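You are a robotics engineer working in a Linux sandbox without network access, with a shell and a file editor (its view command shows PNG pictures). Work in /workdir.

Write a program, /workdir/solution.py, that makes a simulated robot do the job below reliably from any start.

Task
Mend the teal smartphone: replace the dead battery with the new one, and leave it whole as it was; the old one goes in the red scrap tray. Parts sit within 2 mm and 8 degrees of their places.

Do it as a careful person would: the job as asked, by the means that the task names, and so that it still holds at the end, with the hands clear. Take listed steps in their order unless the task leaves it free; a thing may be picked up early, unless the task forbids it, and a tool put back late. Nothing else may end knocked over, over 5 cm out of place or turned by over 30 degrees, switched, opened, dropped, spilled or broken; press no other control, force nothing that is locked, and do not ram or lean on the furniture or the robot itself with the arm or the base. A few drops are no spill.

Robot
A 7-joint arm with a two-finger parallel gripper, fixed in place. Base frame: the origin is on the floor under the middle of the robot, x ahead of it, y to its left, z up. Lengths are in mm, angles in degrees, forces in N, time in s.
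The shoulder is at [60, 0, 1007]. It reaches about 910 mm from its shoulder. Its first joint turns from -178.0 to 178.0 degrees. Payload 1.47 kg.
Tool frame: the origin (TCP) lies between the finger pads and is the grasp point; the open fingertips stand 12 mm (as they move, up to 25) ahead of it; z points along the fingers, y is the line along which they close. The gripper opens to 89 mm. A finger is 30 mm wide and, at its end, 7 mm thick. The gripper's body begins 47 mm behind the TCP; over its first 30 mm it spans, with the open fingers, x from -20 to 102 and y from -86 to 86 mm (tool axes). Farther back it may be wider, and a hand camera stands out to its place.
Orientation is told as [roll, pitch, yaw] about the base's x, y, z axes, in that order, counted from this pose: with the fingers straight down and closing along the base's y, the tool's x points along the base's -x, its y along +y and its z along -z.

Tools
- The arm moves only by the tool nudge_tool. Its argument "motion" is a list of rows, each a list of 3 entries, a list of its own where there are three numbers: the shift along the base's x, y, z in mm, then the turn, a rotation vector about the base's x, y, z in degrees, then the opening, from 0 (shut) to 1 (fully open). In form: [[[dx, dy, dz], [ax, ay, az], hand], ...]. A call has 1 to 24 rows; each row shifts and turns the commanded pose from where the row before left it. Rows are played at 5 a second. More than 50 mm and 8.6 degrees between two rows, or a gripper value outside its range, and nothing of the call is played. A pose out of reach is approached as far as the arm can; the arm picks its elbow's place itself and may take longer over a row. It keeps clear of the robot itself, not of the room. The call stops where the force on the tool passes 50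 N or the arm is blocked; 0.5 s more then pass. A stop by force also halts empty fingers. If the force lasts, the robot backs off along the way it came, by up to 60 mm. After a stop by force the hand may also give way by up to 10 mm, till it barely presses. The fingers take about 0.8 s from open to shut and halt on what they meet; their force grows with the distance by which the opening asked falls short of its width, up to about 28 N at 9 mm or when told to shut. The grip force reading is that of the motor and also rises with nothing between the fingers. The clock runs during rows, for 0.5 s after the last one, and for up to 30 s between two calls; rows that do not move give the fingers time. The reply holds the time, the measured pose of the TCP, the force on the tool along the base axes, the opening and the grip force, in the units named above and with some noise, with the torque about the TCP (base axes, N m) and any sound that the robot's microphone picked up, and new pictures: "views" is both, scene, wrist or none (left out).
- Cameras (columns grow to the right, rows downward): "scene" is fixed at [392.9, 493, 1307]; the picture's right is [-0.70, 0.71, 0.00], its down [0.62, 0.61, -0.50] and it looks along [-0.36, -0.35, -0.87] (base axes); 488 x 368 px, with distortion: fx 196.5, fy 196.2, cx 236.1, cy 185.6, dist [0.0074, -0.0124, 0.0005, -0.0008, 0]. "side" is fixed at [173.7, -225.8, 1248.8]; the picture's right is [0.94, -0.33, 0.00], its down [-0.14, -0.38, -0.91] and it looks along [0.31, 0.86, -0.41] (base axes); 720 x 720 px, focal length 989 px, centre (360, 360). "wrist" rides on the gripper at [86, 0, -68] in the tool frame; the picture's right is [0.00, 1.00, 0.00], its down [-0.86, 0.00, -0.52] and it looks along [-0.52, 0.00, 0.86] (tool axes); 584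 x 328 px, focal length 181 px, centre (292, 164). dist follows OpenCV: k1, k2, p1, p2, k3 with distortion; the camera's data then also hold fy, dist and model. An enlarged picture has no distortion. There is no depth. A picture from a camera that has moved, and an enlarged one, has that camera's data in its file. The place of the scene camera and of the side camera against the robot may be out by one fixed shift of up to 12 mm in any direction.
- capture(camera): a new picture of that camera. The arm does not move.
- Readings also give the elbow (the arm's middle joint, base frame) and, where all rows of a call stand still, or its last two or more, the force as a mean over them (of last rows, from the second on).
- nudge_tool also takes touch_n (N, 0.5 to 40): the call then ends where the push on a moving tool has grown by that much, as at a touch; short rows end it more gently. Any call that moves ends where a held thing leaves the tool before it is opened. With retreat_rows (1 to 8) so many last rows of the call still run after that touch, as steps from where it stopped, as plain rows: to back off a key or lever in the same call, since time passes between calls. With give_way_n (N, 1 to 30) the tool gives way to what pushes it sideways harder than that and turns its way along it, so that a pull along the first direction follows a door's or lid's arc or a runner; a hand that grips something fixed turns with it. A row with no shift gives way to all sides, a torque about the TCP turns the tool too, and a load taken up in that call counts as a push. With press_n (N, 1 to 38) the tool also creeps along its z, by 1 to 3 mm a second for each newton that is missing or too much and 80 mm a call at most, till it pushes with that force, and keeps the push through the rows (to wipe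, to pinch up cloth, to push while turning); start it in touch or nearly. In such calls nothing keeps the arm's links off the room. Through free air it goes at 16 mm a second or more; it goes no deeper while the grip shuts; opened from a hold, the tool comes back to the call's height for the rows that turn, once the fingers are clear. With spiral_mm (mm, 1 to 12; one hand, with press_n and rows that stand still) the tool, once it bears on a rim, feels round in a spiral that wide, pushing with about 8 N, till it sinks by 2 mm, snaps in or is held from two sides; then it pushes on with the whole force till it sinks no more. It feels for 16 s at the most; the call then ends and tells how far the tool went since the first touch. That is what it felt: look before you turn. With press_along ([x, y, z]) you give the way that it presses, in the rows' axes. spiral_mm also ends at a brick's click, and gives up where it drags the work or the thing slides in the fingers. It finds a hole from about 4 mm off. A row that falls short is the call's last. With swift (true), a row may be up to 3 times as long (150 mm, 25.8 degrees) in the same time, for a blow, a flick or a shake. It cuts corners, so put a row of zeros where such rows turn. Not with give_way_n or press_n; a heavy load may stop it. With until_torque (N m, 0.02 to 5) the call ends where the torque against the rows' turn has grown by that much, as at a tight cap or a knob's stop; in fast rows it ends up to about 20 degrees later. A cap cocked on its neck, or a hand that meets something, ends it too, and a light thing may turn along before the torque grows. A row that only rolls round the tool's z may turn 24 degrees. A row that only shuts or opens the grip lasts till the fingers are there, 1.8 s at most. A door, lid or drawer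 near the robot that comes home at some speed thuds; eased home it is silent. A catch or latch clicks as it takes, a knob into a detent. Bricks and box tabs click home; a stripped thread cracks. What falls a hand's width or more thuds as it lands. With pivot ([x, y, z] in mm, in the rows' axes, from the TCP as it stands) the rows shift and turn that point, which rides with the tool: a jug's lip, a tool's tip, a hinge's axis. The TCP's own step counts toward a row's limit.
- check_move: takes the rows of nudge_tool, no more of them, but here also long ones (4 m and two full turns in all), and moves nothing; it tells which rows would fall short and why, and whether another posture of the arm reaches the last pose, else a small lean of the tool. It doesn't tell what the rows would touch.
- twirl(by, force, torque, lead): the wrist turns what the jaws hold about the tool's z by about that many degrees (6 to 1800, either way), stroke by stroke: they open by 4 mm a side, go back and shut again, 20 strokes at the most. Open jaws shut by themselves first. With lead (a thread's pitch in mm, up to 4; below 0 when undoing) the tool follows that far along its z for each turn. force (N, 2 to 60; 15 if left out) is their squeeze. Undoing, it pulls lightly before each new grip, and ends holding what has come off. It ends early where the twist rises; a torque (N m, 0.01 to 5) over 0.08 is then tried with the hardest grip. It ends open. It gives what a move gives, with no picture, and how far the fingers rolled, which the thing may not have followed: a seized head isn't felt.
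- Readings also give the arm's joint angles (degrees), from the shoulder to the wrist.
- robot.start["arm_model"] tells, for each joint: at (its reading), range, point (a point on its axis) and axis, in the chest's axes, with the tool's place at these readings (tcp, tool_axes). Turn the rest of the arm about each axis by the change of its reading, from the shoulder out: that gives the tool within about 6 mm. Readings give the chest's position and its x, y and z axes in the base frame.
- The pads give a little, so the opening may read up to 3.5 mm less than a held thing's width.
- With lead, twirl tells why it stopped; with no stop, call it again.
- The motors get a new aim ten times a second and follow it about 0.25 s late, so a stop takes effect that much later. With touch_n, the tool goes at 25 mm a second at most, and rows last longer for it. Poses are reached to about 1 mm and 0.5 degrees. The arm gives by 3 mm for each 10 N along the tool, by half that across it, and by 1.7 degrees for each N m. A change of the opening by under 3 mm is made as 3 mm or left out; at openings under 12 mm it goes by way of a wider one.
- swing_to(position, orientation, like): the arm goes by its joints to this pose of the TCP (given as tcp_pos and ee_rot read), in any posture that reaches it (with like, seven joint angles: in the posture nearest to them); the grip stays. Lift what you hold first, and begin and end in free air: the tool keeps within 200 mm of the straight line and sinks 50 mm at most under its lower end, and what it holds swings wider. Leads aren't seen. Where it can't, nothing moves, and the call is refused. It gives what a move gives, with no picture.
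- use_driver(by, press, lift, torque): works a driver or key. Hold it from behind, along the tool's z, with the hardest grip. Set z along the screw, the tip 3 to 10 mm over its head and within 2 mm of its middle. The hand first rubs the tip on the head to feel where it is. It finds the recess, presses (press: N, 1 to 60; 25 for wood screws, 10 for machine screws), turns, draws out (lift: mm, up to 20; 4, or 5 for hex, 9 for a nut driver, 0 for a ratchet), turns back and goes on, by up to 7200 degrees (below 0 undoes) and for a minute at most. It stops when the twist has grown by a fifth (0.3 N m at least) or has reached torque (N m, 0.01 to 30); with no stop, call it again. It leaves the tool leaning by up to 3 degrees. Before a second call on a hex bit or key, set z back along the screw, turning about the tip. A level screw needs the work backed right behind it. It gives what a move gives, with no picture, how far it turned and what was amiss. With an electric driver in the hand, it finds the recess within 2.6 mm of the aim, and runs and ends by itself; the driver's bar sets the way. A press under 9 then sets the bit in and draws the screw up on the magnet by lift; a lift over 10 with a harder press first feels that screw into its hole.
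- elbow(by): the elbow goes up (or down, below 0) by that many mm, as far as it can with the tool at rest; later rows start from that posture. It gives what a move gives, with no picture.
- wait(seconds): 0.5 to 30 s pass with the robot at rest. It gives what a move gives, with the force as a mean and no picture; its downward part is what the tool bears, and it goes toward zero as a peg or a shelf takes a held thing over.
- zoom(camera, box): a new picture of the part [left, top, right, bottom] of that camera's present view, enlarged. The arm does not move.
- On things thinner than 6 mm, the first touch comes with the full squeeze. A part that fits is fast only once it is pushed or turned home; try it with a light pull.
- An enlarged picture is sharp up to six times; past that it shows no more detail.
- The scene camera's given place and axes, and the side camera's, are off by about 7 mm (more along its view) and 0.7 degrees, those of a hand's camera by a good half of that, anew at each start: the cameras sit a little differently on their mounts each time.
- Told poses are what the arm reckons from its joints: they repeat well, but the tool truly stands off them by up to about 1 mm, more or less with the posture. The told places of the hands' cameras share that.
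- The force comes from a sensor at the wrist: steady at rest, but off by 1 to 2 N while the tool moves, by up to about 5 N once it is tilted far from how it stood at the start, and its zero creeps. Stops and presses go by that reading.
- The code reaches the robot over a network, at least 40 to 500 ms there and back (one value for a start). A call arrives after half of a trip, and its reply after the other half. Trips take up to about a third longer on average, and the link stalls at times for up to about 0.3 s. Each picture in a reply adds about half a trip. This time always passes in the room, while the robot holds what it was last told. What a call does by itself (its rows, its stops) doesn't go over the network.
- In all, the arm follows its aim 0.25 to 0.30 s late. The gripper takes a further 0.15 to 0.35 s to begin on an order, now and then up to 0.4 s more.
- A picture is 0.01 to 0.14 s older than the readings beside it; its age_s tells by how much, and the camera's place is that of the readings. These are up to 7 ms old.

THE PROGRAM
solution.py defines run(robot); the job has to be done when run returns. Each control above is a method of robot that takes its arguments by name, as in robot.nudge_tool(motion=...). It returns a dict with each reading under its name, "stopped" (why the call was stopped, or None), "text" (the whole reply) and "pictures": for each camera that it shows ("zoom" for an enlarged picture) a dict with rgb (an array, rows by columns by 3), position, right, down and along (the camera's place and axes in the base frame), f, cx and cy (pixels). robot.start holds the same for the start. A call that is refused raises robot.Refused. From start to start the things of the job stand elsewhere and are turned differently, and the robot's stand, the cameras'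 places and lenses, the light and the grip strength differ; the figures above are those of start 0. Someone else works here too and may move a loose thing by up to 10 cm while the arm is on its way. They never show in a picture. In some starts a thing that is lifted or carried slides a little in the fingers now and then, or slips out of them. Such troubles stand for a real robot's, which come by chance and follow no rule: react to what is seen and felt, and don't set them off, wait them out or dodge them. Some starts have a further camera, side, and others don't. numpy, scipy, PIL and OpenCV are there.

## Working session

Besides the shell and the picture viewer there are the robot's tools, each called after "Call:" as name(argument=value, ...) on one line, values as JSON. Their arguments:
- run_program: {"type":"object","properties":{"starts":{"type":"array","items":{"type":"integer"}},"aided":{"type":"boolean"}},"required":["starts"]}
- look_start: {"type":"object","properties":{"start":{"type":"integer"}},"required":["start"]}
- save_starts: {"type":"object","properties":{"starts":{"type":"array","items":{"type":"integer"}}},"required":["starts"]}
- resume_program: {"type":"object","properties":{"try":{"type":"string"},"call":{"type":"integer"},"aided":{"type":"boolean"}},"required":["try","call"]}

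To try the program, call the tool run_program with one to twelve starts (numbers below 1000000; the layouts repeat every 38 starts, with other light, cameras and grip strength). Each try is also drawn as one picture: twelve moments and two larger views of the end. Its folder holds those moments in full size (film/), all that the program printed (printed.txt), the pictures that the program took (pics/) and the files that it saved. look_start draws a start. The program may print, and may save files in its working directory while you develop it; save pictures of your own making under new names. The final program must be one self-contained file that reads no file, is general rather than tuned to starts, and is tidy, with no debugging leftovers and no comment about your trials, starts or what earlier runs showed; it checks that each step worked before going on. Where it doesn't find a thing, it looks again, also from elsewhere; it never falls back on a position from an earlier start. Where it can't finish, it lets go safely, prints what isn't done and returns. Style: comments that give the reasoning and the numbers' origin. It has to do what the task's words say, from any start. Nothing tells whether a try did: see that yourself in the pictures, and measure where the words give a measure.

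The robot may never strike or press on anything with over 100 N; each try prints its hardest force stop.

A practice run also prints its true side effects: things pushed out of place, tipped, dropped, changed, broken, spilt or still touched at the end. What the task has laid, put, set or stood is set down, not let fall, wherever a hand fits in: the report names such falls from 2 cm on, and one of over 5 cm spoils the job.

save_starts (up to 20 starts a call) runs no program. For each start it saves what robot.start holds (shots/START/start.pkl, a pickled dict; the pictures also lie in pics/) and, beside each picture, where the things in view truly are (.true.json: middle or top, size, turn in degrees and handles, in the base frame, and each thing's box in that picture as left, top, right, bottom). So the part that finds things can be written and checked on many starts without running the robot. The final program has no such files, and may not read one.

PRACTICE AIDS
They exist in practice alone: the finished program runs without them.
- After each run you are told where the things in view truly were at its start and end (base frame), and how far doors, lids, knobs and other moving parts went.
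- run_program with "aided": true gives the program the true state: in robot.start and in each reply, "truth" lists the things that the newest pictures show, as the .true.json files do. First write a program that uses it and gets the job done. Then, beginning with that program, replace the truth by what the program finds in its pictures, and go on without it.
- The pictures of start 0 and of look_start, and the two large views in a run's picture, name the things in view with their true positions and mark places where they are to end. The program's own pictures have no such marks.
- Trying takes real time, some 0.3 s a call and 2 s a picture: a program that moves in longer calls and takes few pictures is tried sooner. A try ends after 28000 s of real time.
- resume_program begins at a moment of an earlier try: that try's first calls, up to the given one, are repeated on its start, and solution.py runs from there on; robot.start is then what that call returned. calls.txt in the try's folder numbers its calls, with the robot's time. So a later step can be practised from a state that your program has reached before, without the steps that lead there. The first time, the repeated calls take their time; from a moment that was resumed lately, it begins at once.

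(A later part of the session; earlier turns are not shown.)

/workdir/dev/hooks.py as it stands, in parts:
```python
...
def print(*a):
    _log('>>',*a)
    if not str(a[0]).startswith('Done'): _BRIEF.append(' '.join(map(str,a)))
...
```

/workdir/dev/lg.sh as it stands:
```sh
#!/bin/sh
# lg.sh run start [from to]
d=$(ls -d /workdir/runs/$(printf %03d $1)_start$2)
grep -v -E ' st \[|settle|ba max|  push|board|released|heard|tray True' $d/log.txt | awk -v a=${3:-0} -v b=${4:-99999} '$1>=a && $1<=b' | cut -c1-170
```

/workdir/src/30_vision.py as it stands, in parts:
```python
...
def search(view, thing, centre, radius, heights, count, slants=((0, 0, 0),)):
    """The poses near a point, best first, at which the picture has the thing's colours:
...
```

```bash
cd /workdir && cat > dev/st.py <<'EOF'
import glob,re,collections,numpy as np
Z=collections.defaultdict(list); H={'cover':8,'coil plate':6,'connector bracket':4.5,'dead battery':4.6,'new battery':4.6}
nb=0
for d in sorted(glob.glob('/workdir/runs/0[2-5]*')):
    try: L=open(d+'/log.txt').read().split('\n')
    except: continue
    lastdrop=-99; pick=None
    for j,l in enumerate(L):
        if not l: continue
        t=float(l.split('#')[0])
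        if 'DROP' in l: lastdrop=t
        if ' picked ' in l: pick=(t,l.split('picked ')[1].split(' [')[0]); nb+='bracket' in l
        m=re.search(r'sight ([a-z ]+?) \[([^\]]+)\] q([\d.]+) .*T\[([^\]]+)\] y-?\d+ t(\d+)',l)
        if m and int(d.split('/')[-1][:3])>=33:
            x=np.array(m[2].split(),float); T=np.array(m[4].split(','),float)
            if m[5] in('0','180') and T[2]<-34.5 and np.linalg.norm(x[:2]-T[:2])<9 and float(m[3])>.68: Z[m[1]].append((x[2]+39-H[m[1]],np.hypot(x[3],x[4])))
        if 'slipped' in l and t-lastdrop>12 and pick and 'bracket' in pick[1]:
            nx=[x for x in L[j:] if 'sight conn' in x and 'T[' in x]
            print(d.split('/')[-1],'dt %.0f'%(t-pick[0]),l.split('(')[1].split(')')[0][:8],nx[0].split('T[')[1] if nx else '')
print('bracket picks',nb)
for k,v in Z.items():
    v=np.array(v); print(k,len(v),np.percentile(v[:,0],[0,10,50,90,97,100]).round(1),np.percentile(v[:,1],[50,90,100]).round(1))
EOF
python3 dev/st.py; sh dev/lg.sh 52 12 0 135 | grep -E 'calib|measure|touch' | cut -c1-170; grep 'ba max' runs/052_start12/log.txt
```

```text
026_start8 dt 4 take out 
033_start1 dt 5 take out -68, -20, -37] y-90 t180
033_start17 dt 2 refit th -38, 28, -29] y-92 t0
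037_start49 dt 7 take out 0, 31, -2] y-92 t5
044_start59 dt 5 take out -12, 33, -2] y-7 t5
049_start101 dt 8 refit th -4, 30, 0] y-48 t2
049_start88 dt 4 take out 47, -4, -31] y-126 t19
052_start1 dt 5 take out 23, 26, -7] y1 t22
052_start12 dt 5 take out -105, -129, -34] y-35 t9
052_start3 dt 9 take out -177, -142, -36] y-15 t0
bracket picks 317
cover 16 [-0.6 -0.6 -0.2  0.3  0.4  0.4] [0.1 0.5 0.8]
coil plate 27 [-1.1 -0.9 -0.4  0.1  0.6  1.2] [0.1 0.2 0.2]
connector bracket 88 [-1.1 -0.1  0.8  2.2  2.8  3.8] [0.  0.  6.6]
dead battery 12 [-0.7 -0.5 -0.2  0.2  0.2  0.2] [0.1 0.1 0.1]
new battery 11 [-0.8 -0.5 -0.3 -0.1  0.1  0.2] [0.1 0.1 0.2]
    30 #22  touch -3.93 F [0.02 0.08 0.66]
    30 #22  calib [424.89 510.39 779.34   0.     0.    44.73] cam [ 3.12 -3.4   3.73 -0.32 -0.03 -0.13] (0.94, 0.99, 45, 0.91)
    30 #22  >> Done: calibrate the hand camera
    40 #32  measure cover [-0.1 -0.2  0.2 -0.1  0.  -0. ] q0.86 n 2 T[-2, 0, -4] y0 t0
    71 #53  measure cover [  84.1 -136.   -30.9   -0.1    0.1  -90. ] q0.90 n 2 T[83, -135, -35] y-90 t0
    81 #61  measure coil plate [ -0.3 -12.5  -1.8  -0.1  -0.   -0.1] q0.75 n 2 T[-1, -12, -5] y0 t0
   110 #83  measure coil plate [-215.8  -45.   -32.9    0.    -0.    -0.2] q0.92 n 2 T[-217, -45, -36] y0 t0
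   118 #91  measure connector bracket [-0.3 25.9 -1.8 -0.   0.  -0.2] q0.84 n 2 T[-2, 27, -4] y0 t0
    30 #22  ba max 4.9 rms 1.66 
```

```bash
cd /workdir; ls; ls src dev; wc -l src/*; cat dev/build.sh
```

```text
__pycache__
dev
pics
runs
shots
solution.py
src
src_v1
src_v2
src_v3
src_v4
src_v5
src_v5_thirdlook
start0
dev:
ba.py
br.py
build.sh
chg.py
chg2.py
core.py
crop.py
drops.py
e1.py
e2.py
e3.py
e4.py
e5.py
e6.py
e7.py
e8.py
e9.py
ed.py
edge.py
edgebuild.sh
fk.py
holdv.py
hooks.py
lg.sh
lib0.py
mapv.py
measure.py
metro.py
mont.py
off.py
resumebuild.py
room.py
s1.py
s2.py
s3.py
s4.py
sheet.py
sl.py
sl2.py
slipbuild.sh
slips.py
st.py
t1.py
t2.py
t3.py
t4.py
t5.py
t6.py
tight.py
twoview.py
vis.py
zm.py

src:
10_geom.py
20_parts.py
30_vision.py
40_arm.py
45_holds.py
50_job.py
   91 src/10_geom.py
  189 src/20_parts.py
  217 src/30_vision.py
  226 src/40_arm.py
   66 src/45_holds.py
  764 src/50_job.py
 1553 total
#!/bin/sh
cd /workdir
cat src/*.py > solution.py
[ "$1" = final ] || cat dev/hooks.py >> solution.py
python3 -m py_compile solution.py
```

```bash
cd /workdir; cat src/10_geom.py src/20_parts.py
```

```text
"""Replaces the battery of the teal smartphone.

The leaflet's order: cover, coil plate and connector bracket come off and are laid on the
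mat; the dead battery goes to the scrap tray; the new one goes in; the three parts go back.

The fits leave under a millimetre, so all work is done by the hand camera, calibrated on
the phone itself, and by touch. A part and its seat are measured with that same camera just
before they are joined, which cancels most of its error. Every step ends with a check, and
starts afresh from what it sees if a part has slipped or been moved.
"""

import math
from contextlib import suppress
from dataclasses import dataclass, replace
from functools import cached_property, lru_cache, partial
from itertools import chain, product, repeat
from typing import NamedTuple

import cv2
import numpy as np
from scipy import ndimage, signal
from scipy.optimize import least_squares
from scipy.spatial.transform import Rotation

# --------------------------------------------------------------------------
# Frames. A pose is a 4 x 4 matrix in mm; angles are in degrees.
# --------------------------------------------------------------------------

UP = np.array([0.0, 0.0, 1.0])


def pose(shift=(0, 0, 0), turn=(0, 0, 0)):
    """The pose with this origin and this rotation vector."""
    T = np.eye(4)
    T[:3, :3] = Rotation.from_rotvec(np.asarray(turn, float), degrees=True).as_matrix()
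    T[:3, 3] = shift
    return T


def level(point, yaw):
    return pose(point, (0, 0, yaw))


def spin(yaw):
    return level((0, 0, 0), yaw)


def inv(T):
    return np.linalg.inv(T)


def apply(T, points):
    return np.asarray(points, float) @ T[:3, :3].T + T[:3, 3]


def turn_of(T):
    return Rotation.from_matrix(T[:3, :3]).as_rotvec(degrees=True)


def numbers(T):
    return np.r_[T[:3, 3], turn_of(T)]


def yaw_of(T):
    return math.degrees(math.atan2(T[1, 0], T[0, 0]))


def slope_of(T):
    return math.degrees(math.acos(np.clip(T[2, 2], -1, 1)))


def flat(T):
    return level(T[:3, 3], yaw_of(T))


def shifted(T, by):
    return pose(by) @ T


def at_height(T, z):
    return shifted(T, (z - T[2, 3]) * UP)


def wrap(angle, period=360.0):
    return (angle + period / 2) % period - period / 2


def unit(v):
    return v / np.linalg.norm(v, axis=-1, keepdims=True)


# --------------------------------------------------------------------------
# The things of the job. Each has its origin in the middle of its top face, y
# toward the phone's camera end, z up. All sizes were measured on the parts, in
# close pictures from several sides and by touch.
# --------------------------------------------------------------------------

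MAT_RGB = np.array([100.0, 130.0, 108.0])   # pictures are balanced so that the mat reads this

# For finding things roughly: hue and its tolerance, range of saturation, least brightness.
# Glare adds white, which lowers the saturation but keeps the hue.
COLOURS = {
    "mat": (137, 25, 0.10, 0.40, 0),
    "teal": (183, 18, 0.17, 1, 0),
    "blue": (222, 16, 0.25, 1, 0),
    "orange": (25, 9, 0.30, 1, 0),
    "red": (2, 11, 0.35, 1, 0),
    "grey": (0, 180, 0, 0.14, 0),
    "steel": (0, 180, 0, 0.16, 78),     # the dark grey plastics mostly read less
    "warm": (40, 62, 0.16, 1, 55),      # steel that mirrors the red tray, and some of the mat
}

# For finding edges exactly: mixes of R, G and B that are higher inside a shape than outside.
COOL = (-1, 0, 1)           # teal or blue against anything else
WARM = (1, -0.5, -0.5)      # red against anything else
METAL = (1, -1, 0.3)        # any grey against green; the mat reads 0 in light and shade alike
GREEN = (-1, 1, 0)
DARK = (-0.6, -0.4, 0)
AMBER = (0.3, 0.7, -1)      # orange, against the red tray too
RED = (1, -0.3, 0)          # red, white or copper (even in glare) against dark grey or blue
LIGHT = (0.5, 0.5, 0.5)     # plain brightness


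def rectangle(centre, width, length, mix, wall=0.0, fillet=0.0, corner=1.5):
    """Edge points on a level rectangle, each as x, y, z, outward x and y, height of the
    wall under it, radius of its fillet, colour mix. Corners are left out. The number of
    points grows with the root of a side's length, so that short edges keep their say."""
    rows = []
    for nx, ny in ((-1, 0), (1, 0), (0, 1), (0, -1)):
        half = (length if nx else width) / 2 - corner
        for s in np.linspace(-half, half, round(3 * math.sqrt(half))):
            point = np.add(centre, (nx * width / 2 + s * ny, ny * length / 2 + s * nx, 0))
            rows.append([*point, nx, ny, wall, fillet, *mix])
    return np.array(rows)


def circle(centre, radius, mix):
    """Edge points on a level circle, in the same form."""
    angles = np.linspace(0, 2 * np.pi, round(9 * math.sqrt(radius)), endpoint=False)
    return np.array([[*np.add(centre, (radius * c, radius * s, 0)), c, s, 0, 0, *mix]
                     for c, s in zip(np.cos(angles), np.sin(angles))])


@dataclass(eq=False)
class Thing:
    """A thing's size and look, and how it is handled. The weights of its patches are such
    that the right colours score about 1 and any one plain colour about 0."""

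    name: str
    size: tuple                 # width (the jaws take it across this), length, height
    outline: np.ndarray         # edges that show whichever side is up
    patches: list               # colour, x, y, width, length, weight: its rough look from above
    mirrored: tuple = ()        # further patches for when it lies aslant and mirrors other things
    marks: tuple = ()           # edges that show only with its face up
    back: dict = None           # the fields that differ when it lies face down
    period: int = 360           # it looks the same when turned by this
    tab: float = 0              # how far a tab stands out at its end
    seat: tuple = (0, 0, 0)     # its origin in the phone's frame
    gate: tuple = ((0, 0, 0), 0)    # shift and yaw from its seat by which it leaves and comes back
    depth: float = 0            # fingertips go this far below its top, 1.2 mm short of the floor
    lean: float = 0             # of the hand, about the jaws' line
    room: float = 0             # how far along it the fingers may sit off the middle in the phone
    snap: float = 0             # the most it is pushed to make its clips catch; 0: it has none

    @property
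    def edges(self):
        return np.vstack([self.outline, *self.marks])

    @cached_property
    def looks(self):
        """The thing face up and face down; in the latter its back is taken for its top."""
        return self, replace(self, **self.back)

    def corners(self, margin=0.0):
        """Of the box around it, tab included."""
        w, l, h = self.size
        return np.array(list(product((-w / 2 - margin, w / 2 + margin),
                                     (-l / 2 - margin, l / 2 + self.tab + margin), (0, -h))))


def plain(colour, width, length):
    """Patches for a rectangle of one colour with none of that colour around it."""
    whole = (width + 20) * (length + 20)
    weight = 1 / (1 - width * length / whole)
    return [(colour, 0, 0, width, length, weight),
            (colour, 0, 0, width + 20, length + 20, -weight)]


def battery_tab(side):
    """The orange tab as seen from the battery's face (1) or its back (-1)."""
    edges = rectangle((5.95 * side, 35.6, min(side, 0)), 10, 13.2, AMBER, corner=1)
    return edges[edges[:, 4] > -1]          # its near end runs into the cell


def bracket_back():
    """The bracket from below: a thin plate with a foot at each end. The steps from foot to
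    plate are all that tells this side from the other, so they count twice."""
    plate = rectangle((0, 0, -3.3), 28, 11.95, METAL, corner=1)
    feet = np.vstack([rectangle((x, 0, 0), 4, 11.95, METAL, corner=1) for x in (-15.85, 15.85)])
    steps = feet[:, 0] * feet[:, 3] < 0
    feet[steps, 7:] = LIGHT
    return np.vstack([plate[plate[:, 4] != 0], feet, feet[steps]])


# The phone's frame is that of its seated cover. The cover passes the phone's edge end first:
# should it slip there, it is least likely to roll over. Push fits need up to 30 N.
COVER = Thing(
    "cover", (59, 124, 8),
    rectangle((0, 0, 0), 59, 124, COOL, wall=8, fillet=0.1, corner=10),
    [("teal", 0, 0, 59, 124, 2), ("teal", 0, 0, 85, 150, -1.7),
     ("teal", -15, 47.7, 12, 12, -0.2), ("teal", 15, -47.7, 12, 12, 0.2)],
    marks=(circle((-15.1, 47.66, 0.15), 6.63, METAL), circle((-15.1, 47.66, 0.15), 4.89, DARK),
           circle((-3.06, 47.68, 0), 2.12, METAL)),
    back=dict(patches=plain("teal", 59, 124), marks=(), period=180),
    gate=((0, -140, 0), 0), depth=6.5, room=15, snap=36)

# The closed phone from afar: the cover, with mat around it.
PHONE = replace(COVER, patches=COVER.patches + [("mat", 0, 0, 170, 230, 0.8)])

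COIL = Thing(
    "coil plate", (48, 50, 6),
    rectangle((0, 0, 0), 48, 50, DARK, wall=1.2, corner=2),
    [("orange", 0, 0, 34, 34, 1.6), ("orange", 0, 0, 13, 13, -0.5),
     ("orange", 0, 0, 60, 60, -0.9), ("mat", 0, 0, 48, 50, -1)],
    marks=(circle((0, 0, 0), 20.05, RED), circle((0, 0, 0), 8.84, np.negative(RED))),
    back=dict(patches=plain("grey", 48, 50), marks=()),
    period=180, seat=(0, -12.6, -1.9), depth=4.8, room=8)

# Upright fingers (30 mm wide) would stand on the battery and the camera module. Leaned by
# 30 degrees, only a corner of each goes down, into the 6 mm gap between the bracket's ribs.
# It passes the phone's edge broadside, so that it overhangs the edge for the shortest way.
BRACKET = Thing(
    "connector bracket", (36, 12, 4.5),
    rectangle((0, 0, 0), 35.7, 11.95, METAL, corner=1),
    [("steel", 0, 0, 36, 12, 1.5), ("steel", 0, 0, 50, 26, -1.5)],
    mirrored=(("warm", 0, 0, 36, 12, 1.5), ("warm", 0, 0, 50, 26, -1.5)),
    back=dict(outline=bracket_back()),
    period=180, seat=(0, 26.5, -1.8), gate=((0, 0, 0), -90),
    depth=3.4, lean=30, room=1.2, snap=26)

TAB_ON_FACE, TAB_ON_BACK = (("orange", x, 35.6, 10, 13, 0.3) for x in (6, -6))

DEAD_BATTERY = Thing(
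    "dead battery", (42, 58, 4.6),
    rectangle((0, 0, 0), 42, 58, DARK, wall=4.6, fillet=0.75, corner=8),
    [TAB_ON_FACE, ("red", 0, -9.55, 30, 12, 0.7), ("red", 0, 0, 42, 58, -0.5),
     ("grey", 0, 0, 42, 58, 0.45), ("grey", 0, -9.55, 30, 12, -0.3), ("blue", 0, 0, 42, 58, -1)],
    marks=(battery_tab(1), rectangle((0, -9.55, 0), 30.6, 12.1, RED, corner=1)),
    back=dict(patches=[*plain("grey", 42, 58), TAB_ON_BACK, ("blue", 0, 0, 42, 58, -1)],
              marks=(battery_tab(-1),)),
    tab=13.2, seat=(0, -12.6, -3.6), depth=3.3, room=3.5)

NEW_BATTERY = replace(
    DEAD_BATTERY, name="new battery",
    outline=rectangle((0, 0, 0), 42, 58, COOL, wall=4.6, fillet=0.75, corner=2),
    patches=[TAB_ON_FACE, ("blue", 0, 0, 42, 58, 1.7), ("blue", 0, 0, 62, 78, -1.4)],
    marks=(battery_tab(1), rectangle((0, -15.75, 0), 26.85, 10.8, RED, corner=1)),
    back=dict(patches=[*plain("blue", 42, 58), TAB_ON_BACK], marks=(battery_tab(-1),)))

TRAY = Thing(
    "scrap tray", (120, 110, 25),
    rectangle((0, 0, 0), 120, 110, WARM, wall=14, fillet=1, corner=15),
    [("red", 0, 0, 120, 110, 2.3), ("red", 0, 0, 160, 150, -2.3)],
    period=180)

# What stays in the open phone, in the phone's frame: camera module, lens, shield, board edges.
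BOARD = np.vstack([
    rectangle((-15, 47.5, -2.1), 13, 13, METAL), circle((-15, 47.5, -1.44), 3.98, DARK),
    rectangle((11.57, 46.96, -4.64), 19, 13, METAL),
    [row for row in rectangle((0, 40, -6.1), 50, 36, GREEN) if row[3]]])

BENCH = 740                 # a usual bench height; only a first guess for the search
PHONE_HEIGHT = 39           # of the cover's top over the mat, in its fixture
# Width, length and height of the fixture's foot plate, the open phone, and the clamps.
FIXTURE = [(96, 170, 8), (62, 126, 31), (42, 184, 31)]
TRAY_FLOOR = 4              # over the mat
CLUTTER = 10                # the parts and the battery rest are about this high
LEAFLET = 115               # it stands over 20 mm farther back than this y, and leans 7 mm in 10
```

```bash
cd /workdir; cat src/30_vision.py
```

```text
# --------------------------------------------------------------------------
# Seeing. Colour patches say roughly where a thing is; fitting its edges in an
# enlarged picture then gives its pose to one or two tenths of a millimetre.
#
# A fit's "share" is the part of the edges that it finds in place. The right pose
# gives 0.7 to 1, less where the thing is partly hidden; chance gives up to 0.5.
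# --------------------------------------------------------------------------

BLUR = 0.22     # no edge is sharper than this: the parts' own are rounded

# How far a guess may be off: along x, y, z, then about them.
RESTING = (5, 5, 0.15, 0.2, 0.2, 4)     # on a support of known height
LYING = (5, 5, 4, 0.3, 0.3, 4)          # level, on a support of unknown height
ANYHOW = (6, 6, 8, 10, 10, 6)
HELD = (0.5, 2, 0.7, 1, 0.5, 0.7)       # the jaws centre and square it, but it may slide
BOLTED = (1, 1, 0.3, 0.1, 0.1, 0.25)    # off only by the arm's own error

# A fit makes up for some 15 degrees, so these cover all slants up to 60 degrees.
SLANTS = [apply(spin(way), (slant, 0, 0))
          for slant, step in ((20, 60), (45, 45)) for way in range(0, 360, step)]


def camera_pose(picture):
    T = pose(picture["position"])
    axes = np.column_stack([picture[key] for key in ("right", "down", "along")])
    T[:3, :3] = Rotation.from_matrix(axes).as_matrix()
    return T


class View:
    """A picture with the pose of its camera."""

    def __init__(self, picture, at, gains=np.ones(3)):
        # Clipping after the balance keeps burnt-out white white.
        self.rgb = np.minimum(picture["rgb"] * gains, 255 * gains.min()).astype(np.float32)
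        self.pose = at
        self.eye = at[:3, 3]
        self.focal = picture["f"]
        self.centre = np.array([picture["cx"], picture["cy"]])

    def sample(self, points):
        """The colours at a grid of points in space, and which of them are in the picture."""
        p = apply(inv(self.pose), points)
        q = p[..., :2] / np.maximum(p[..., 2:], 1e-3) * self.focal + self.centre - 0.5
        seen = ((q >= 0) & (q <= np.array(self.rgb.shape[1::-1]) - 1)).all(-1) & (p[..., 2] > 0)
        q = (q * seen[..., None]).astype(np.float32)
        return cv2.remap(self.rgb, q[..., 0], q[..., 1], cv2.INTER_LINEAR), seen

    def colour_maps(self, points):
        """For each of the COLOURS, which of these points have it."""
        rgb, seen = self.sample(points)
        hue, saturation, value = cv2.split(cv2.cvtColor(rgb, cv2.COLOR_RGB2HSV))
        return {name: (seen & (abs(wrap(hue - middle)) <= spread) & (value >= least)
                       & (saturation >= low) & (saturation <= high)).astype(np.float32)
                for name, (middle, spread, low, high, least) in COLOURS.items()}


def differs(before, now, points):
    """Which points of a grid differ between two views from one place, by more than a shift
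    of one cell and 15 grey levels (over three times the grain) can explain."""
    (a, in_a), (b, in_b) = before.sample(points), now.sample(points)
    beyond = [np.maximum(p - cv2.dilate(q, None), cv2.erode(q, None) - p)
              for p, q in ((a, b), (b, a))]
    return (np.max(beyond, axis=(0, 3)) > 15) & in_a & in_b


def grid(T, radius, cell):
    """Points on the square of that half width around a frame's origin, in its plane."""
    s = np.arange(-math.ceil(radius / cell), math.ceil(radius / cell) + 1) * cell
    x, y = np.meshgrid(s, s)
    return apply(T, np.dstack([x, y, 0 * x]))


def stamp(x, y, width, length, yaw, radius, cell):
    """A rectangle with soft borders, turned by yaw about the middle of a small grid."""
    p = grid(level((0, 0, 0), -yaw), radius, cell)
    inside = np.array([width, length]) / 2 - abs(p[..., :2] - (x, y))
    return np.clip(inside / cell + 0.5, 0, 1).prod(-1).astype(np.float32)


def search(view, thing, centre, radius, heights, count, slants=((0, 0, 0),)):
    """The poses near a point, best first, at which the picture has the thing's colours:
    so many for each of these heights and slants."""
    extent = max(math.hypot(abs(x) + w / 2, abs(y) + l / 2) for _, x, y, w, l, _ in thing.patches)
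    # Steps of a thirtieth of its length and of 6 degrees leave it within a fit's reach.
    cell, yaws = max(max(thing.size) / 30, radius / 120), np.arange(0, thing.period, 6)
    kernels = {}
    for colour, *shape, weight in thing.patches:
        # Turned by half a turn, since a convolution turns it back.
        patch = np.array([stamp(*shape, yaw + 180, extent, cell) for yaw in yaws])
        kernels[colour] = kernels.get(colour, 0) + weight * patch / patch.sum((1, 2), keepdims=True)
    found, rim = [], math.ceil(extent / cell)
    for z, slant in product(heights, slants):
        middle = np.array([*centre[:2], z])
        points = grid(pose(middle, slant), radius + extent, cell)
        maps = view.colour_maps(points)
        scores = sum(signal.fftconvolve(maps[colour][None], kernel, "valid", axes=(1, 2))
                     for colour, kernel in kernels.items())
        points = points[rim:-rim, rim:-rim]
        top = scores.max(0) * (np.linalg.norm(points - middle, axis=-1) <= radius)
        for _ in range(count):
            i = np.unravel_index(top.argmax(), top.shape)
            if top[i] > 0.25:               # a quarter of a perfect likeness
                yaw = yaws[scores[:, i[0], i[1]].argmax()]
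                found.append((top[i], pose(points[i], slant) @ spin(yaw)))
            top[np.linalg.norm(points - points[i], axis=-1) < extent / 2] = 0
    return [T for _, T in sorted(found, key=lambda f: -f[0])]


def silhouette(edges, T, eye):
    """Where edges show from the eye: a wall that faces it shows down to its foot. Returns
    points on the outline, the directions across and along it, and how far to trust each
    point: a wall's foot lies in shadow and seems up to 0.4 mm off."""
    out, up = edges[:, 3:5] @ T[:3, :2].T, T[:3, 2]
    wall, fillet = edges[:, 5:6], edges[:, 6:7]
    along = np.cross(up, out)
    p = apply(T, edges[:, :3]) - fillet * (out + up)
    foot = (((eye - p) * out).sum(1, keepdims=True) > fillet) * np.maximum(wall - 2 * fillet, 0)
    p -= foot * up
    across = unit(np.cross(eye - p, along))
    across *= np.sign((across * out).sum(1, keepdims=True))
    return p + fillet * across, across, along, np.where(foot[:, 0] > 1.5, 0.1, 1)


def match(view, points, across, along, mixes, reach, pixel):
    """For each outline point, the offset (mm) and height of the best colour step within reach."""
    ds = max(0.8 * pixel, reach / 10, BLUR) / 2
    s = np.arange(-int(reach / ds) - 5, int(reach / ds) + 6) * ds
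    profile, seen = 0, True
    for a in (-0.5, 0, 0.5):
        rgb, inside = view.sample((points + a * along)[:, None] + s[:, None] * across[:, None])
        profile = profile + (rgb * mixes[:, None]).sum(2) / 3
        seen = seen & inside.all(1)
    # Scaled by sigma * sqrt(2 pi), the derivative's peak is the height of the step.
    drop = -ndimage.gaussian_filter1d(profile, 2, axis=1, order=1) * 5
    inner, at = drop[:, 1:-1], s[1:-1]
    peaks = (inner >= drop[:, :-2]) & (inner > drop[:, 2:]) & (abs(at) <= reach)
    merit = peaks * inner * np.exp(-0.5 * (at / reach) ** 2)
    # A parabola through the peak and its neighbours places it between the samples.
    k, i = merit.argmax(1) + 1, np.arange(len(points))
    before, peak, after = drop[i, k - 1], drop[i, k], drop[i, k + 1]
    between = 0.5 * (before - after) / np.minimum(before - 2 * peak + after, -1e-6)
    return s[k] + ds * np.clip(between, -1, 1), peak * (merit.max(1) > 0) * seen


def fit(view, edges, guess, spread, reach=4.0):
    """The pose near a guess that lays the edges on the picture's, and the share that it
    lays there. spread: how far off the guess may be, along and about its own axes."""
    T, prior = guess, np.array(spread, float) ** -2
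    pixel = np.linalg.norm(apply(guess, edges[:, :3]) - view.eye, axis=1).mean() / view.focal
    doubt = max(0.3, pixel)         # of one edge point
    # The reach shrinks to a tenth over six rounds, but not below two pixels.
    for reach in np.maximum(reach * 0.62 ** np.arange(6), max(0.6, 2 * pixel)):
        points, across, along, trust = silhouette(edges, T, view.eye)
        offset, step = match(view, points, across, along, edges[:, 7:], reach, pixel)
        normal = across @ T[:3, :3]
        J = np.hstack([normal, np.radians(np.cross(apply(inv(T), points), normal))])
        moved, x = numbers(inv(guess) @ T), np.zeros(6)
        for scale in np.maximum(reach / np.arange(1, 5), max(0.12, pixel / 2)):
            # Steps under 4 grey levels are grain. Stray matches lose weight round by round.
            w = trust * np.clip((step - 4) / 10, 0, 1) / (1 + ((offset - J @ x) / scale) ** 2) ** 2
            w /= doubt ** 2
            x = np.linalg.solve(J.T @ (J * w[:, None]) + np.diag(prior),
                                J.T @ (w * offset) - prior * moved)
        T = T @ pose(x[:3], x[3:])
    return T, np.mean((step > 7) & (abs(offset - J @ x) < doubt))


def best(fits):
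    """Of (pose, share) pairs, the one with the largest share."""
    return max(fits, key=lambda f: f[1], default=(None, 0))


def recognise(view, thing, guesses, spread):
    """The best fit from these guesses, each in every quarter turn that looks different."""
    return best(fit(view, thing.edges, T @ spin(turn), spread, 6)
                for T in guesses for turn in range(0, thing.period, 90))


class Sighting(NamedTuple):
    pose: np.ndarray
    share: float
    look: Thing         # the part with its face up or down
    spread: tuple       # the freedom that the fit had
    eye: np.ndarray     # where it was seen from


def sightings(view, part, centre, radius, floor):
    """Fair fits of a part near a point: flat or aslant, on the floor or on something as
    high as the battery rest, the tray or the phone."""
    found, heights = [], floor + np.array([0, 12, 24, 35])
    for look in part.looks:
        flats = search(view, look, centre, radius, heights + part.size[2], 1)[:3]
        aslant = replace(look, patches=[*look.patches, *look.mirrored])
        slants = search(view, aslant, centre, radius, heights[1:], 1, SLANTS)[:12]
        guesses = chain(product(flats, [LYING]), product(flats + slants, [ANYHOW]))
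        for (guess, spread), turn in product(guesses, range(0, look.period, 90)):
            T, share = fit(view, look.edges, guess @ spin(turn), spread, 6)
            found.append(Sighting(T, share, look, spread, view.eye))
    return [seen for seen in found if seen.share > 0.4]


def borne_out(seen, view):
    """A sighting checked in a second view. A look-alike of another size, or a slant taken
    the wrong way, agrees with one view only; a true pose with both, to within 3 or 4 mm."""
    T, share = fit(view, seen.look.edges, seen.pose, seen.spread)
    corners = seen.look.corners()
    apart = np.linalg.norm(apply(seen.pose, corners) - apply(T, corners), axis=1).max()
    # Each view is good to 0.5 mm across its line of sight and to 2.5 mm along it.
    rays = unit(T[:3, 3] - np.array([seen.eye, view.eye]))
    a, b = (np.eye(3) - (1 - (0.5 / 2.5) ** 2) * np.outer(ray, ray) for ray in rays)
    mean = seen.pose @ pose(turn=turn_of(inv(seen.pose) @ T) / 2)
    mean[:3, 3] = np.linalg.solve(a + b, a @ seen.pose[:3, 3] + b @ T[:3, 3])
    agreed = share * math.exp(-(apart / 6) ** 4)
    return seen._replace(pose=mean, share=(seen.share + agreed) / 2)
```

```bash
cd /workdir; cat src/40_arm.py src/45_holds.py
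```

```text
# --------------------------------------------------------------------------
# The arm. The "hand" is the tool's frame turned so that it reads like a part:
# origin at the TCP, x along the jaws' travel, y toward the camera, z up.
# --------------------------------------------------------------------------

FULL_GAP = 88.9             # finger_gap with the jaws fully open
FINGER_HALF_WIDTH = 15
FINGER_PLAY = 4.5           # between each open finger and the part: over twice what a pose is off
SHOULDER = (60, 0, 0)       # from the chest, by the data sheet
FARTHEST = 910              # of the TCP from the shoulder, by the data sheet
WRIST = 247                 # by the arm's model, the wrist is this far behind the TCP
WRIST_OFFSET = 76           # and this far beside the tool's axis
REACH = 640                 # of the wrist from the shoulder; the arm is stretched at 649 mm
SLIDING_FORCE = 6           # twice what a part without clips needs to slide into its seat
STILL = (np.zeros(3), np.zeros(3))


class Setback(Exception):
    """A step has not worked. It may be tried again."""


def finger_reach(gap):
    """How far the fingertips stand ahead of the TCP. The fingers swing on 55 mm
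    links, which gives the data sheet's 12 mm when open and 25 mm when shut."""
    return math.sqrt(55 ** 2 - (gap / 2 - 9) ** 2) - 29.7


@lru_cache
def hand_points(gap):
    """Points on the outside of the hand, from the data sheet and pictures of it: fingertips,
    the fingers' thin ends and thick parts, then links, body, camera and wrist."""
    side, tip = gap / 2, -finger_reach(gap)
    right = [*product(side + np.array([0, 3.5, 7]), range(-15, 16, 5), [tip]),
             *product(side + np.array([0, 7]), (-15, 15), tip + np.array([4, 8])),
             *product(side + np.array([0, 7, 14]), (-15, 0, 15),
                      tip + np.array([12, 16, 20, 25, 32, 40])),
             (side + 48, 0, 55), (50, -22, 45), (50, 32, 45), (18, -58, 80), (15, 102, 65),
             *product([50], (-50, 50), (200, 290))]
    return np.vstack([right, np.multiply(right, (-1, 1, 1))])


class Arm:
    """Moves, touches and pictures, with the robot's last readings."""

    def __init__(self, robot):
        self.robot = robot
        self.snapped = False
        self.note(robot.start)
        self.opening = min(1.0, self.gap / FULL_GAP)
        self.held, self.width = None, 0     # the part in the fingers and its width between them
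        self.fallen = set()                 # parts that may have come to lie any way
        self.tare = self.force
        self.shoulder = np.add(robot.start["chest position"], SHOULDER)
        self.lens = robot.start["pictures"]["wrist"]
        self.camera = inv(self.hand) @ camera_pose(self.lens)   # on the hand; calibrated later
        self.gains = np.ones(3)                                 # white balance

    def note(self, reply):
        tool = pose(reply["tcp_pos"])
        tool[:3, :3] = Rotation.from_euler("xyz", reply["ee_rot"], degrees=True).as_matrix()
        self.hand = tool @ spin(90)
        self.gap = reply["finger_gap"]
        self.force = np.array(reply.get("mean force", reply["wrist_force"]))
        self.joints = np.array(reply["joint angles"])
        self.snapped |= "snap" in str(reply.get("heard"))

    def play(self, steps, **options):
        """Plays (shift, turn) steps, 24 to a call. False if the arm was stopped on the way."""
        rows = [[list(map(float, d)), list(map(float, w)), self.opening] for d, w in steps]
        for first in range(0, len(rows), 24):
            reply = self.robot.nudge_tool(motion=rows[first:first + 24], **options)
            self.note(reply)
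            if self.held and (not self.fits(self.width) or "left the tool" in reply["text"]):
                self.fallen.add(self.held)
                self.set_gap(self.width + 2 * FINGER_PLAY)      # it may still hang by a corner
                raise Setback("it slipped out of the fingers")
            if "out of reach" in reply["text"]:
                raise Setback("the arm does not reach that far")
            if reply["stopped"]:
                return False
        return True

    def fits(self, width):
        """Whether the jaws stand at this width. The pads give by up to 3.5 mm."""
        return -4 < self.gap - width < 2.5

    def bearing(self, T):
        x, y = T[:2, 3] - self.shoulder[:2]
        return math.degrees(math.atan2(y, x))

    def distance(self, points):
        return np.linalg.norm(points[..., :2] - self.shoulder[:2], axis=-1)

    def last_joint(self, hand):
        """About the angle of the last joint with the hand at a pose."""
        return wrap(self.bearing(hand) - yaw_of(hand) - 90)

    def overreach(self, hand, shifts=0):
        """How far the wrist is beyond its reach with the hand at a pose, or at shifts of it."""
        x, y, z = np.moveaxis(apply(inv(hand), self.shoulder - shifts), -1, 0)
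        return np.hypot(np.hypot(x, y) - WRIST_OFFSET, z - WRIST) - REACH

    def reaches(self, hand):
        """The wrist cannot lean the hand outward by over 40 degrees, and past a slope of 62
        its housing would come down to the things on the bench. Near its own column the arm
        has to fold up and may change its posture."""
        outward = (inv(spin(self.bearing(hand))) @ hand)[0, 2]
        return (self.overreach(hand) < 0 and self.distance(apply(hand, WRIST * UP)) > 230
                and abs(self.last_joint(hand)) < 150
                and outward < math.sin(math.radians(40)) and slope_of(hand) < 62)

    def move(self, goal, step=40.0, rest=1, **options):
        """A straight move in rows of up to this step and 8 degrees (8.6 are allowed). It turns
        the way round that keeps the last joint in its range."""
        start = self.hand
        yaw = wrap(yaw_of(goal) - yaw_of(start))
        roll = self.joints[6] + wrap(self.bearing(goal) - self.bearing(start)) - yaw
        yaw += roll - wrap(roll)
        lean = turn_of(inv(spin(yaw) @ start) @ goal)
        way = goal[:3, 3] - start[:3, 3]
        n = math.ceil(max(np.linalg.norm(way) / step, (abs(yaw) + np.linalg.norm(lean)) / 8, 1))
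        path = [spin(yaw * k / n) @ start @ pose(turn=lean * k / n) for k in range(n + 1)]
        steps = [(way / n, turn_of(b @ inv(a))) for a, b in zip(path, path[1:])]
        return self.play(steps + [STILL] * rest, **options)

    def go(self, goal, step=40.0):
        """A move through free air, to the pose or as near to it as is within reach."""
        inward = apply(spin(self.bearing(goal @ pose(WRIST * UP))), (-1, 0, 0))
        if not self.move(shifted(goal, max(self.overreach(goal), 0) * inward), step):
            raise Setback("the arm was stopped on its way")

    def untwist(self):
        """Brings the elbow back over the line from shoulder to hand. It wanders as the hand
        turns, and from far out it may whip round when the hand nears the robot. Each swing
        takes back 30 degrees at most, which keeps the (upright) hand within about 10 mm."""
        for _ in range(6):
            q = self.joints
            if abs(q[2]) < 10:
                return
            upright = (self.bearing(self.hand), q[1] * math.cos(math.radians(q[2])), 0, q[3], 0,
                       q[5], self.last_joint(self.hand))
            like = q + (upright - q) * min(1, 30 / abs(q[2]))
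            tool = Rotation.from_matrix((self.hand @ spin(-90))[:3, :3])
            try:
                self.note(self.robot.swing_to(
                    position=self.hand[:3, 3].tolist(), like=like.tolist(),
                    orientation=tool.as_euler("xyz", degrees=True).tolist()))
            except self.robot.Refused:
                return

    def rise(self, z, step=40.0):
        if self.hand[2, 3] < z - 2:
            self.go(at_height(self.hand, z), step)

    def feel(self, goal, step):
        """Moves toward a goal in steps of this size; True if it meets something first. The
        force reading wavers by 1 to 2 N in motion, so a touch counts when it comes twice."""
        for _ in range(8):
            before = self.hand[:3, 3]
            if self.move(goal, step, rest=0, touch_n=2.5):
                return False
            if np.linalg.norm(self.hand[:3, 3] - before) < 1:
                break
            step = 1
        return True

    def settle(self, goal, tolerance):
        """Homes in on a pose. The joints move in steps that are up to 1 mm at the hand,
        so correcting the whole error at once would overshoot."""
        for _ in range(6):
            error, turn = goal[:3, 3] - self.hand[:3, 3], turn_of(goal @ inv(self.hand))
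            if (abs(error) <= tolerance).all() and np.linalg.norm(turn) < 0.3:
                return
            self.play([(0.65 * error, 0.65 * turn)])

    def push(self, force, lowest, highest):
        """Pushes down with up to this force, until a clip snaps or the TCP is at its lowest,
        but only lightly above the highest. Returns the height reached, with the load taken off.

        The arm gives 3 mm per 10 N along the tool and 1.5 mm across it. Following most of
        the side force lets a part slide down its chamfers and leaves it unstrained."""

        def step(load, dz):
            self.play([((*0.12 * load[:2], dz), np.zeros(3)), STILL, STILL])

        self.snapped = False
        for _ in range(40):
            load = self.force - self.tare
            limit = force if self.hand[2, 3] < highest else SLIDING_FORCE
            if load[2] >= limit or self.snapped or self.hand[2, 3] <= lowest:
                break
            step(load, -np.clip((limit - load[2]) / 4, 1, 2) if load[2] > 3 else -1)
        height = self.hand[2, 3]
        for _ in range(20):
            load = self.force - self.tare
            if load[2] < 2.5:
                break
            step(load, np.clip(load[2] / 3.5, 1, 5))
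        return height

    def zero_force(self):
        self.play([STILL] * 2)
        self.tare = self.force

    def set_gap(self, gap):
        self.held = None
        self.opening = float(np.clip(gap / FULL_GAP, 0, 1))
        self.play([STILL] * 2)

    def wide_view(self):
        picture = self.robot.capture(camera="wrist")["pictures"]["wrist"]
        return View(picture, self.hand @ self.camera, self.gains)

    def close_view(self, points):
        """The closest picture (six times at most) that holds these points."""
        size = np.array(self.lens["rgb"].shape[1::-1])
        p = apply(inv(self.hand @ self.camera), points)
        q = p[:, :2] / np.maximum(p[:, 2:], 1) * self.lens["f"]
        q = np.clip(q + (self.lens["cx"], self.lens["cy"]), 0, size)
        half = size * np.clip((np.ptp(q, axis=0) / size).max(), 1 / 6, 1) / 2
        middle = np.clip((q.min(0) + q.max(0)) / 2, half, size - half)
        box = [int(round(b)) for b in (*(middle - half), *(middle + half))]
        picture = self.robot.zoom(camera="wrist", box=box)["pictures"]["zoom"]
        return View(picture, self.hand @ self.camera, self.gains)


# --------------------------------------------------------------------------
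# Ways to hold a part. Only the usual hold fits into the phone; the others are
# for a part that has slipped or been moved to where the usual one has no room.
# --------------------------------------------------------------------------

FINGER_ROOM = 13    # beside a part: a finger's play and its thickness
SECOND_PICK = 4     # what it counts against a hold that the part has to be taken again
TIP_LEAN = 60       # a face-down part is taken with the hand leaned this far one way,
TIP_TURN = 110      # and put down 20 degrees past upright, with the hand leaned the other way


@dataclass(eq=False)
class Hold:
    hand: np.ndarray    # in the part's frame
    width: float        # between the jaws
    turn: int = 0       # of the jaws' line against the part's x
    cost: float = 0     # 0 for the usual hold; the others need a second pick


def hold_on(part, turn, lean, along):
    """The hold with the hand so turned and leaned, at that place (-1 to 1) along the part.
    Upright fingers may stand out over its end; of leaned ones only a corner takes it."""
    width, length = part.size[:2]
    middle = 0
    if turn % 180:
        width, length, middle = length + part.tab, width, part.tab / 2
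    offset = along * (0.375 * length + (0 if lean else 8))
    leaned = pose(turn=(lean, 0, 0))
    lowest = apply(leaned, (0, -FINGER_HALF_WIDTH * np.sign(lean), -finger_reach(width)))
    hand = level((0, middle, 0), turn) @ shifted(leaned, (0, offset, -part.depth) - lowest)
    usual = (turn, lean, along) == (0, part.lean, 0)
    return Hold(hand, width, turn, 0 if usual else SECOND_PICK + abs(lean) / 60 + abs(along) / 2)


def unlike(hand, other):
    """About how far (mm) the fingers of two hand poses are apart, either way round."""
    between = inv(hand) @ other
    return np.linalg.norm(between[:3, 3]) + slope_of(between) / 3 + 40 * (1 - abs(between[0, 0]))


def usual_hold(part):
    return hold_on(part, 0, part.lean, 0)


def all_holds(part):
    ways = product(range(0, 360, 90), range(-45, 61, 15), (0, -0.5, 0.5, -1, 1))
    holds = [hold_on(part, *way) for way in ways]
    return [hold for hold in holds if hold.width + 2 * FINGER_PLAY <= FULL_GAP]


def tipping_holds(part):
    """Holds at either end, by which a part can be stood on its other end. They save a pick."""
    turns = (180, 0) if part.size[1] > part.size[0] else (90, 270)
    return [replace(hold_on(part, turn, TIP_LEAN, -1), cost=-SECOND_PICK) for turn in turns]


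def tipped(part, hold):
    """The pose in which a face-down part is let go so that it falls over onto its back, in
    the frame that it then has. The hand's camera stays 10 mm above the floor."""
    on_end = pose((0, -max(part.size) / 3, 0), (-TIP_TURN, 0, 0))
    T = spin(hold.turn + 180) @ on_end @ spin(-hold.turn)
    lowest = min(apply(T, part.corners())[:, 2].min(),
                 apply(T @ hold.hand, hand_points(hold.width))[:, 2].min() - CLUTTER)
    return shifted(T, -(lowest + part.size[2]) * UP)
```

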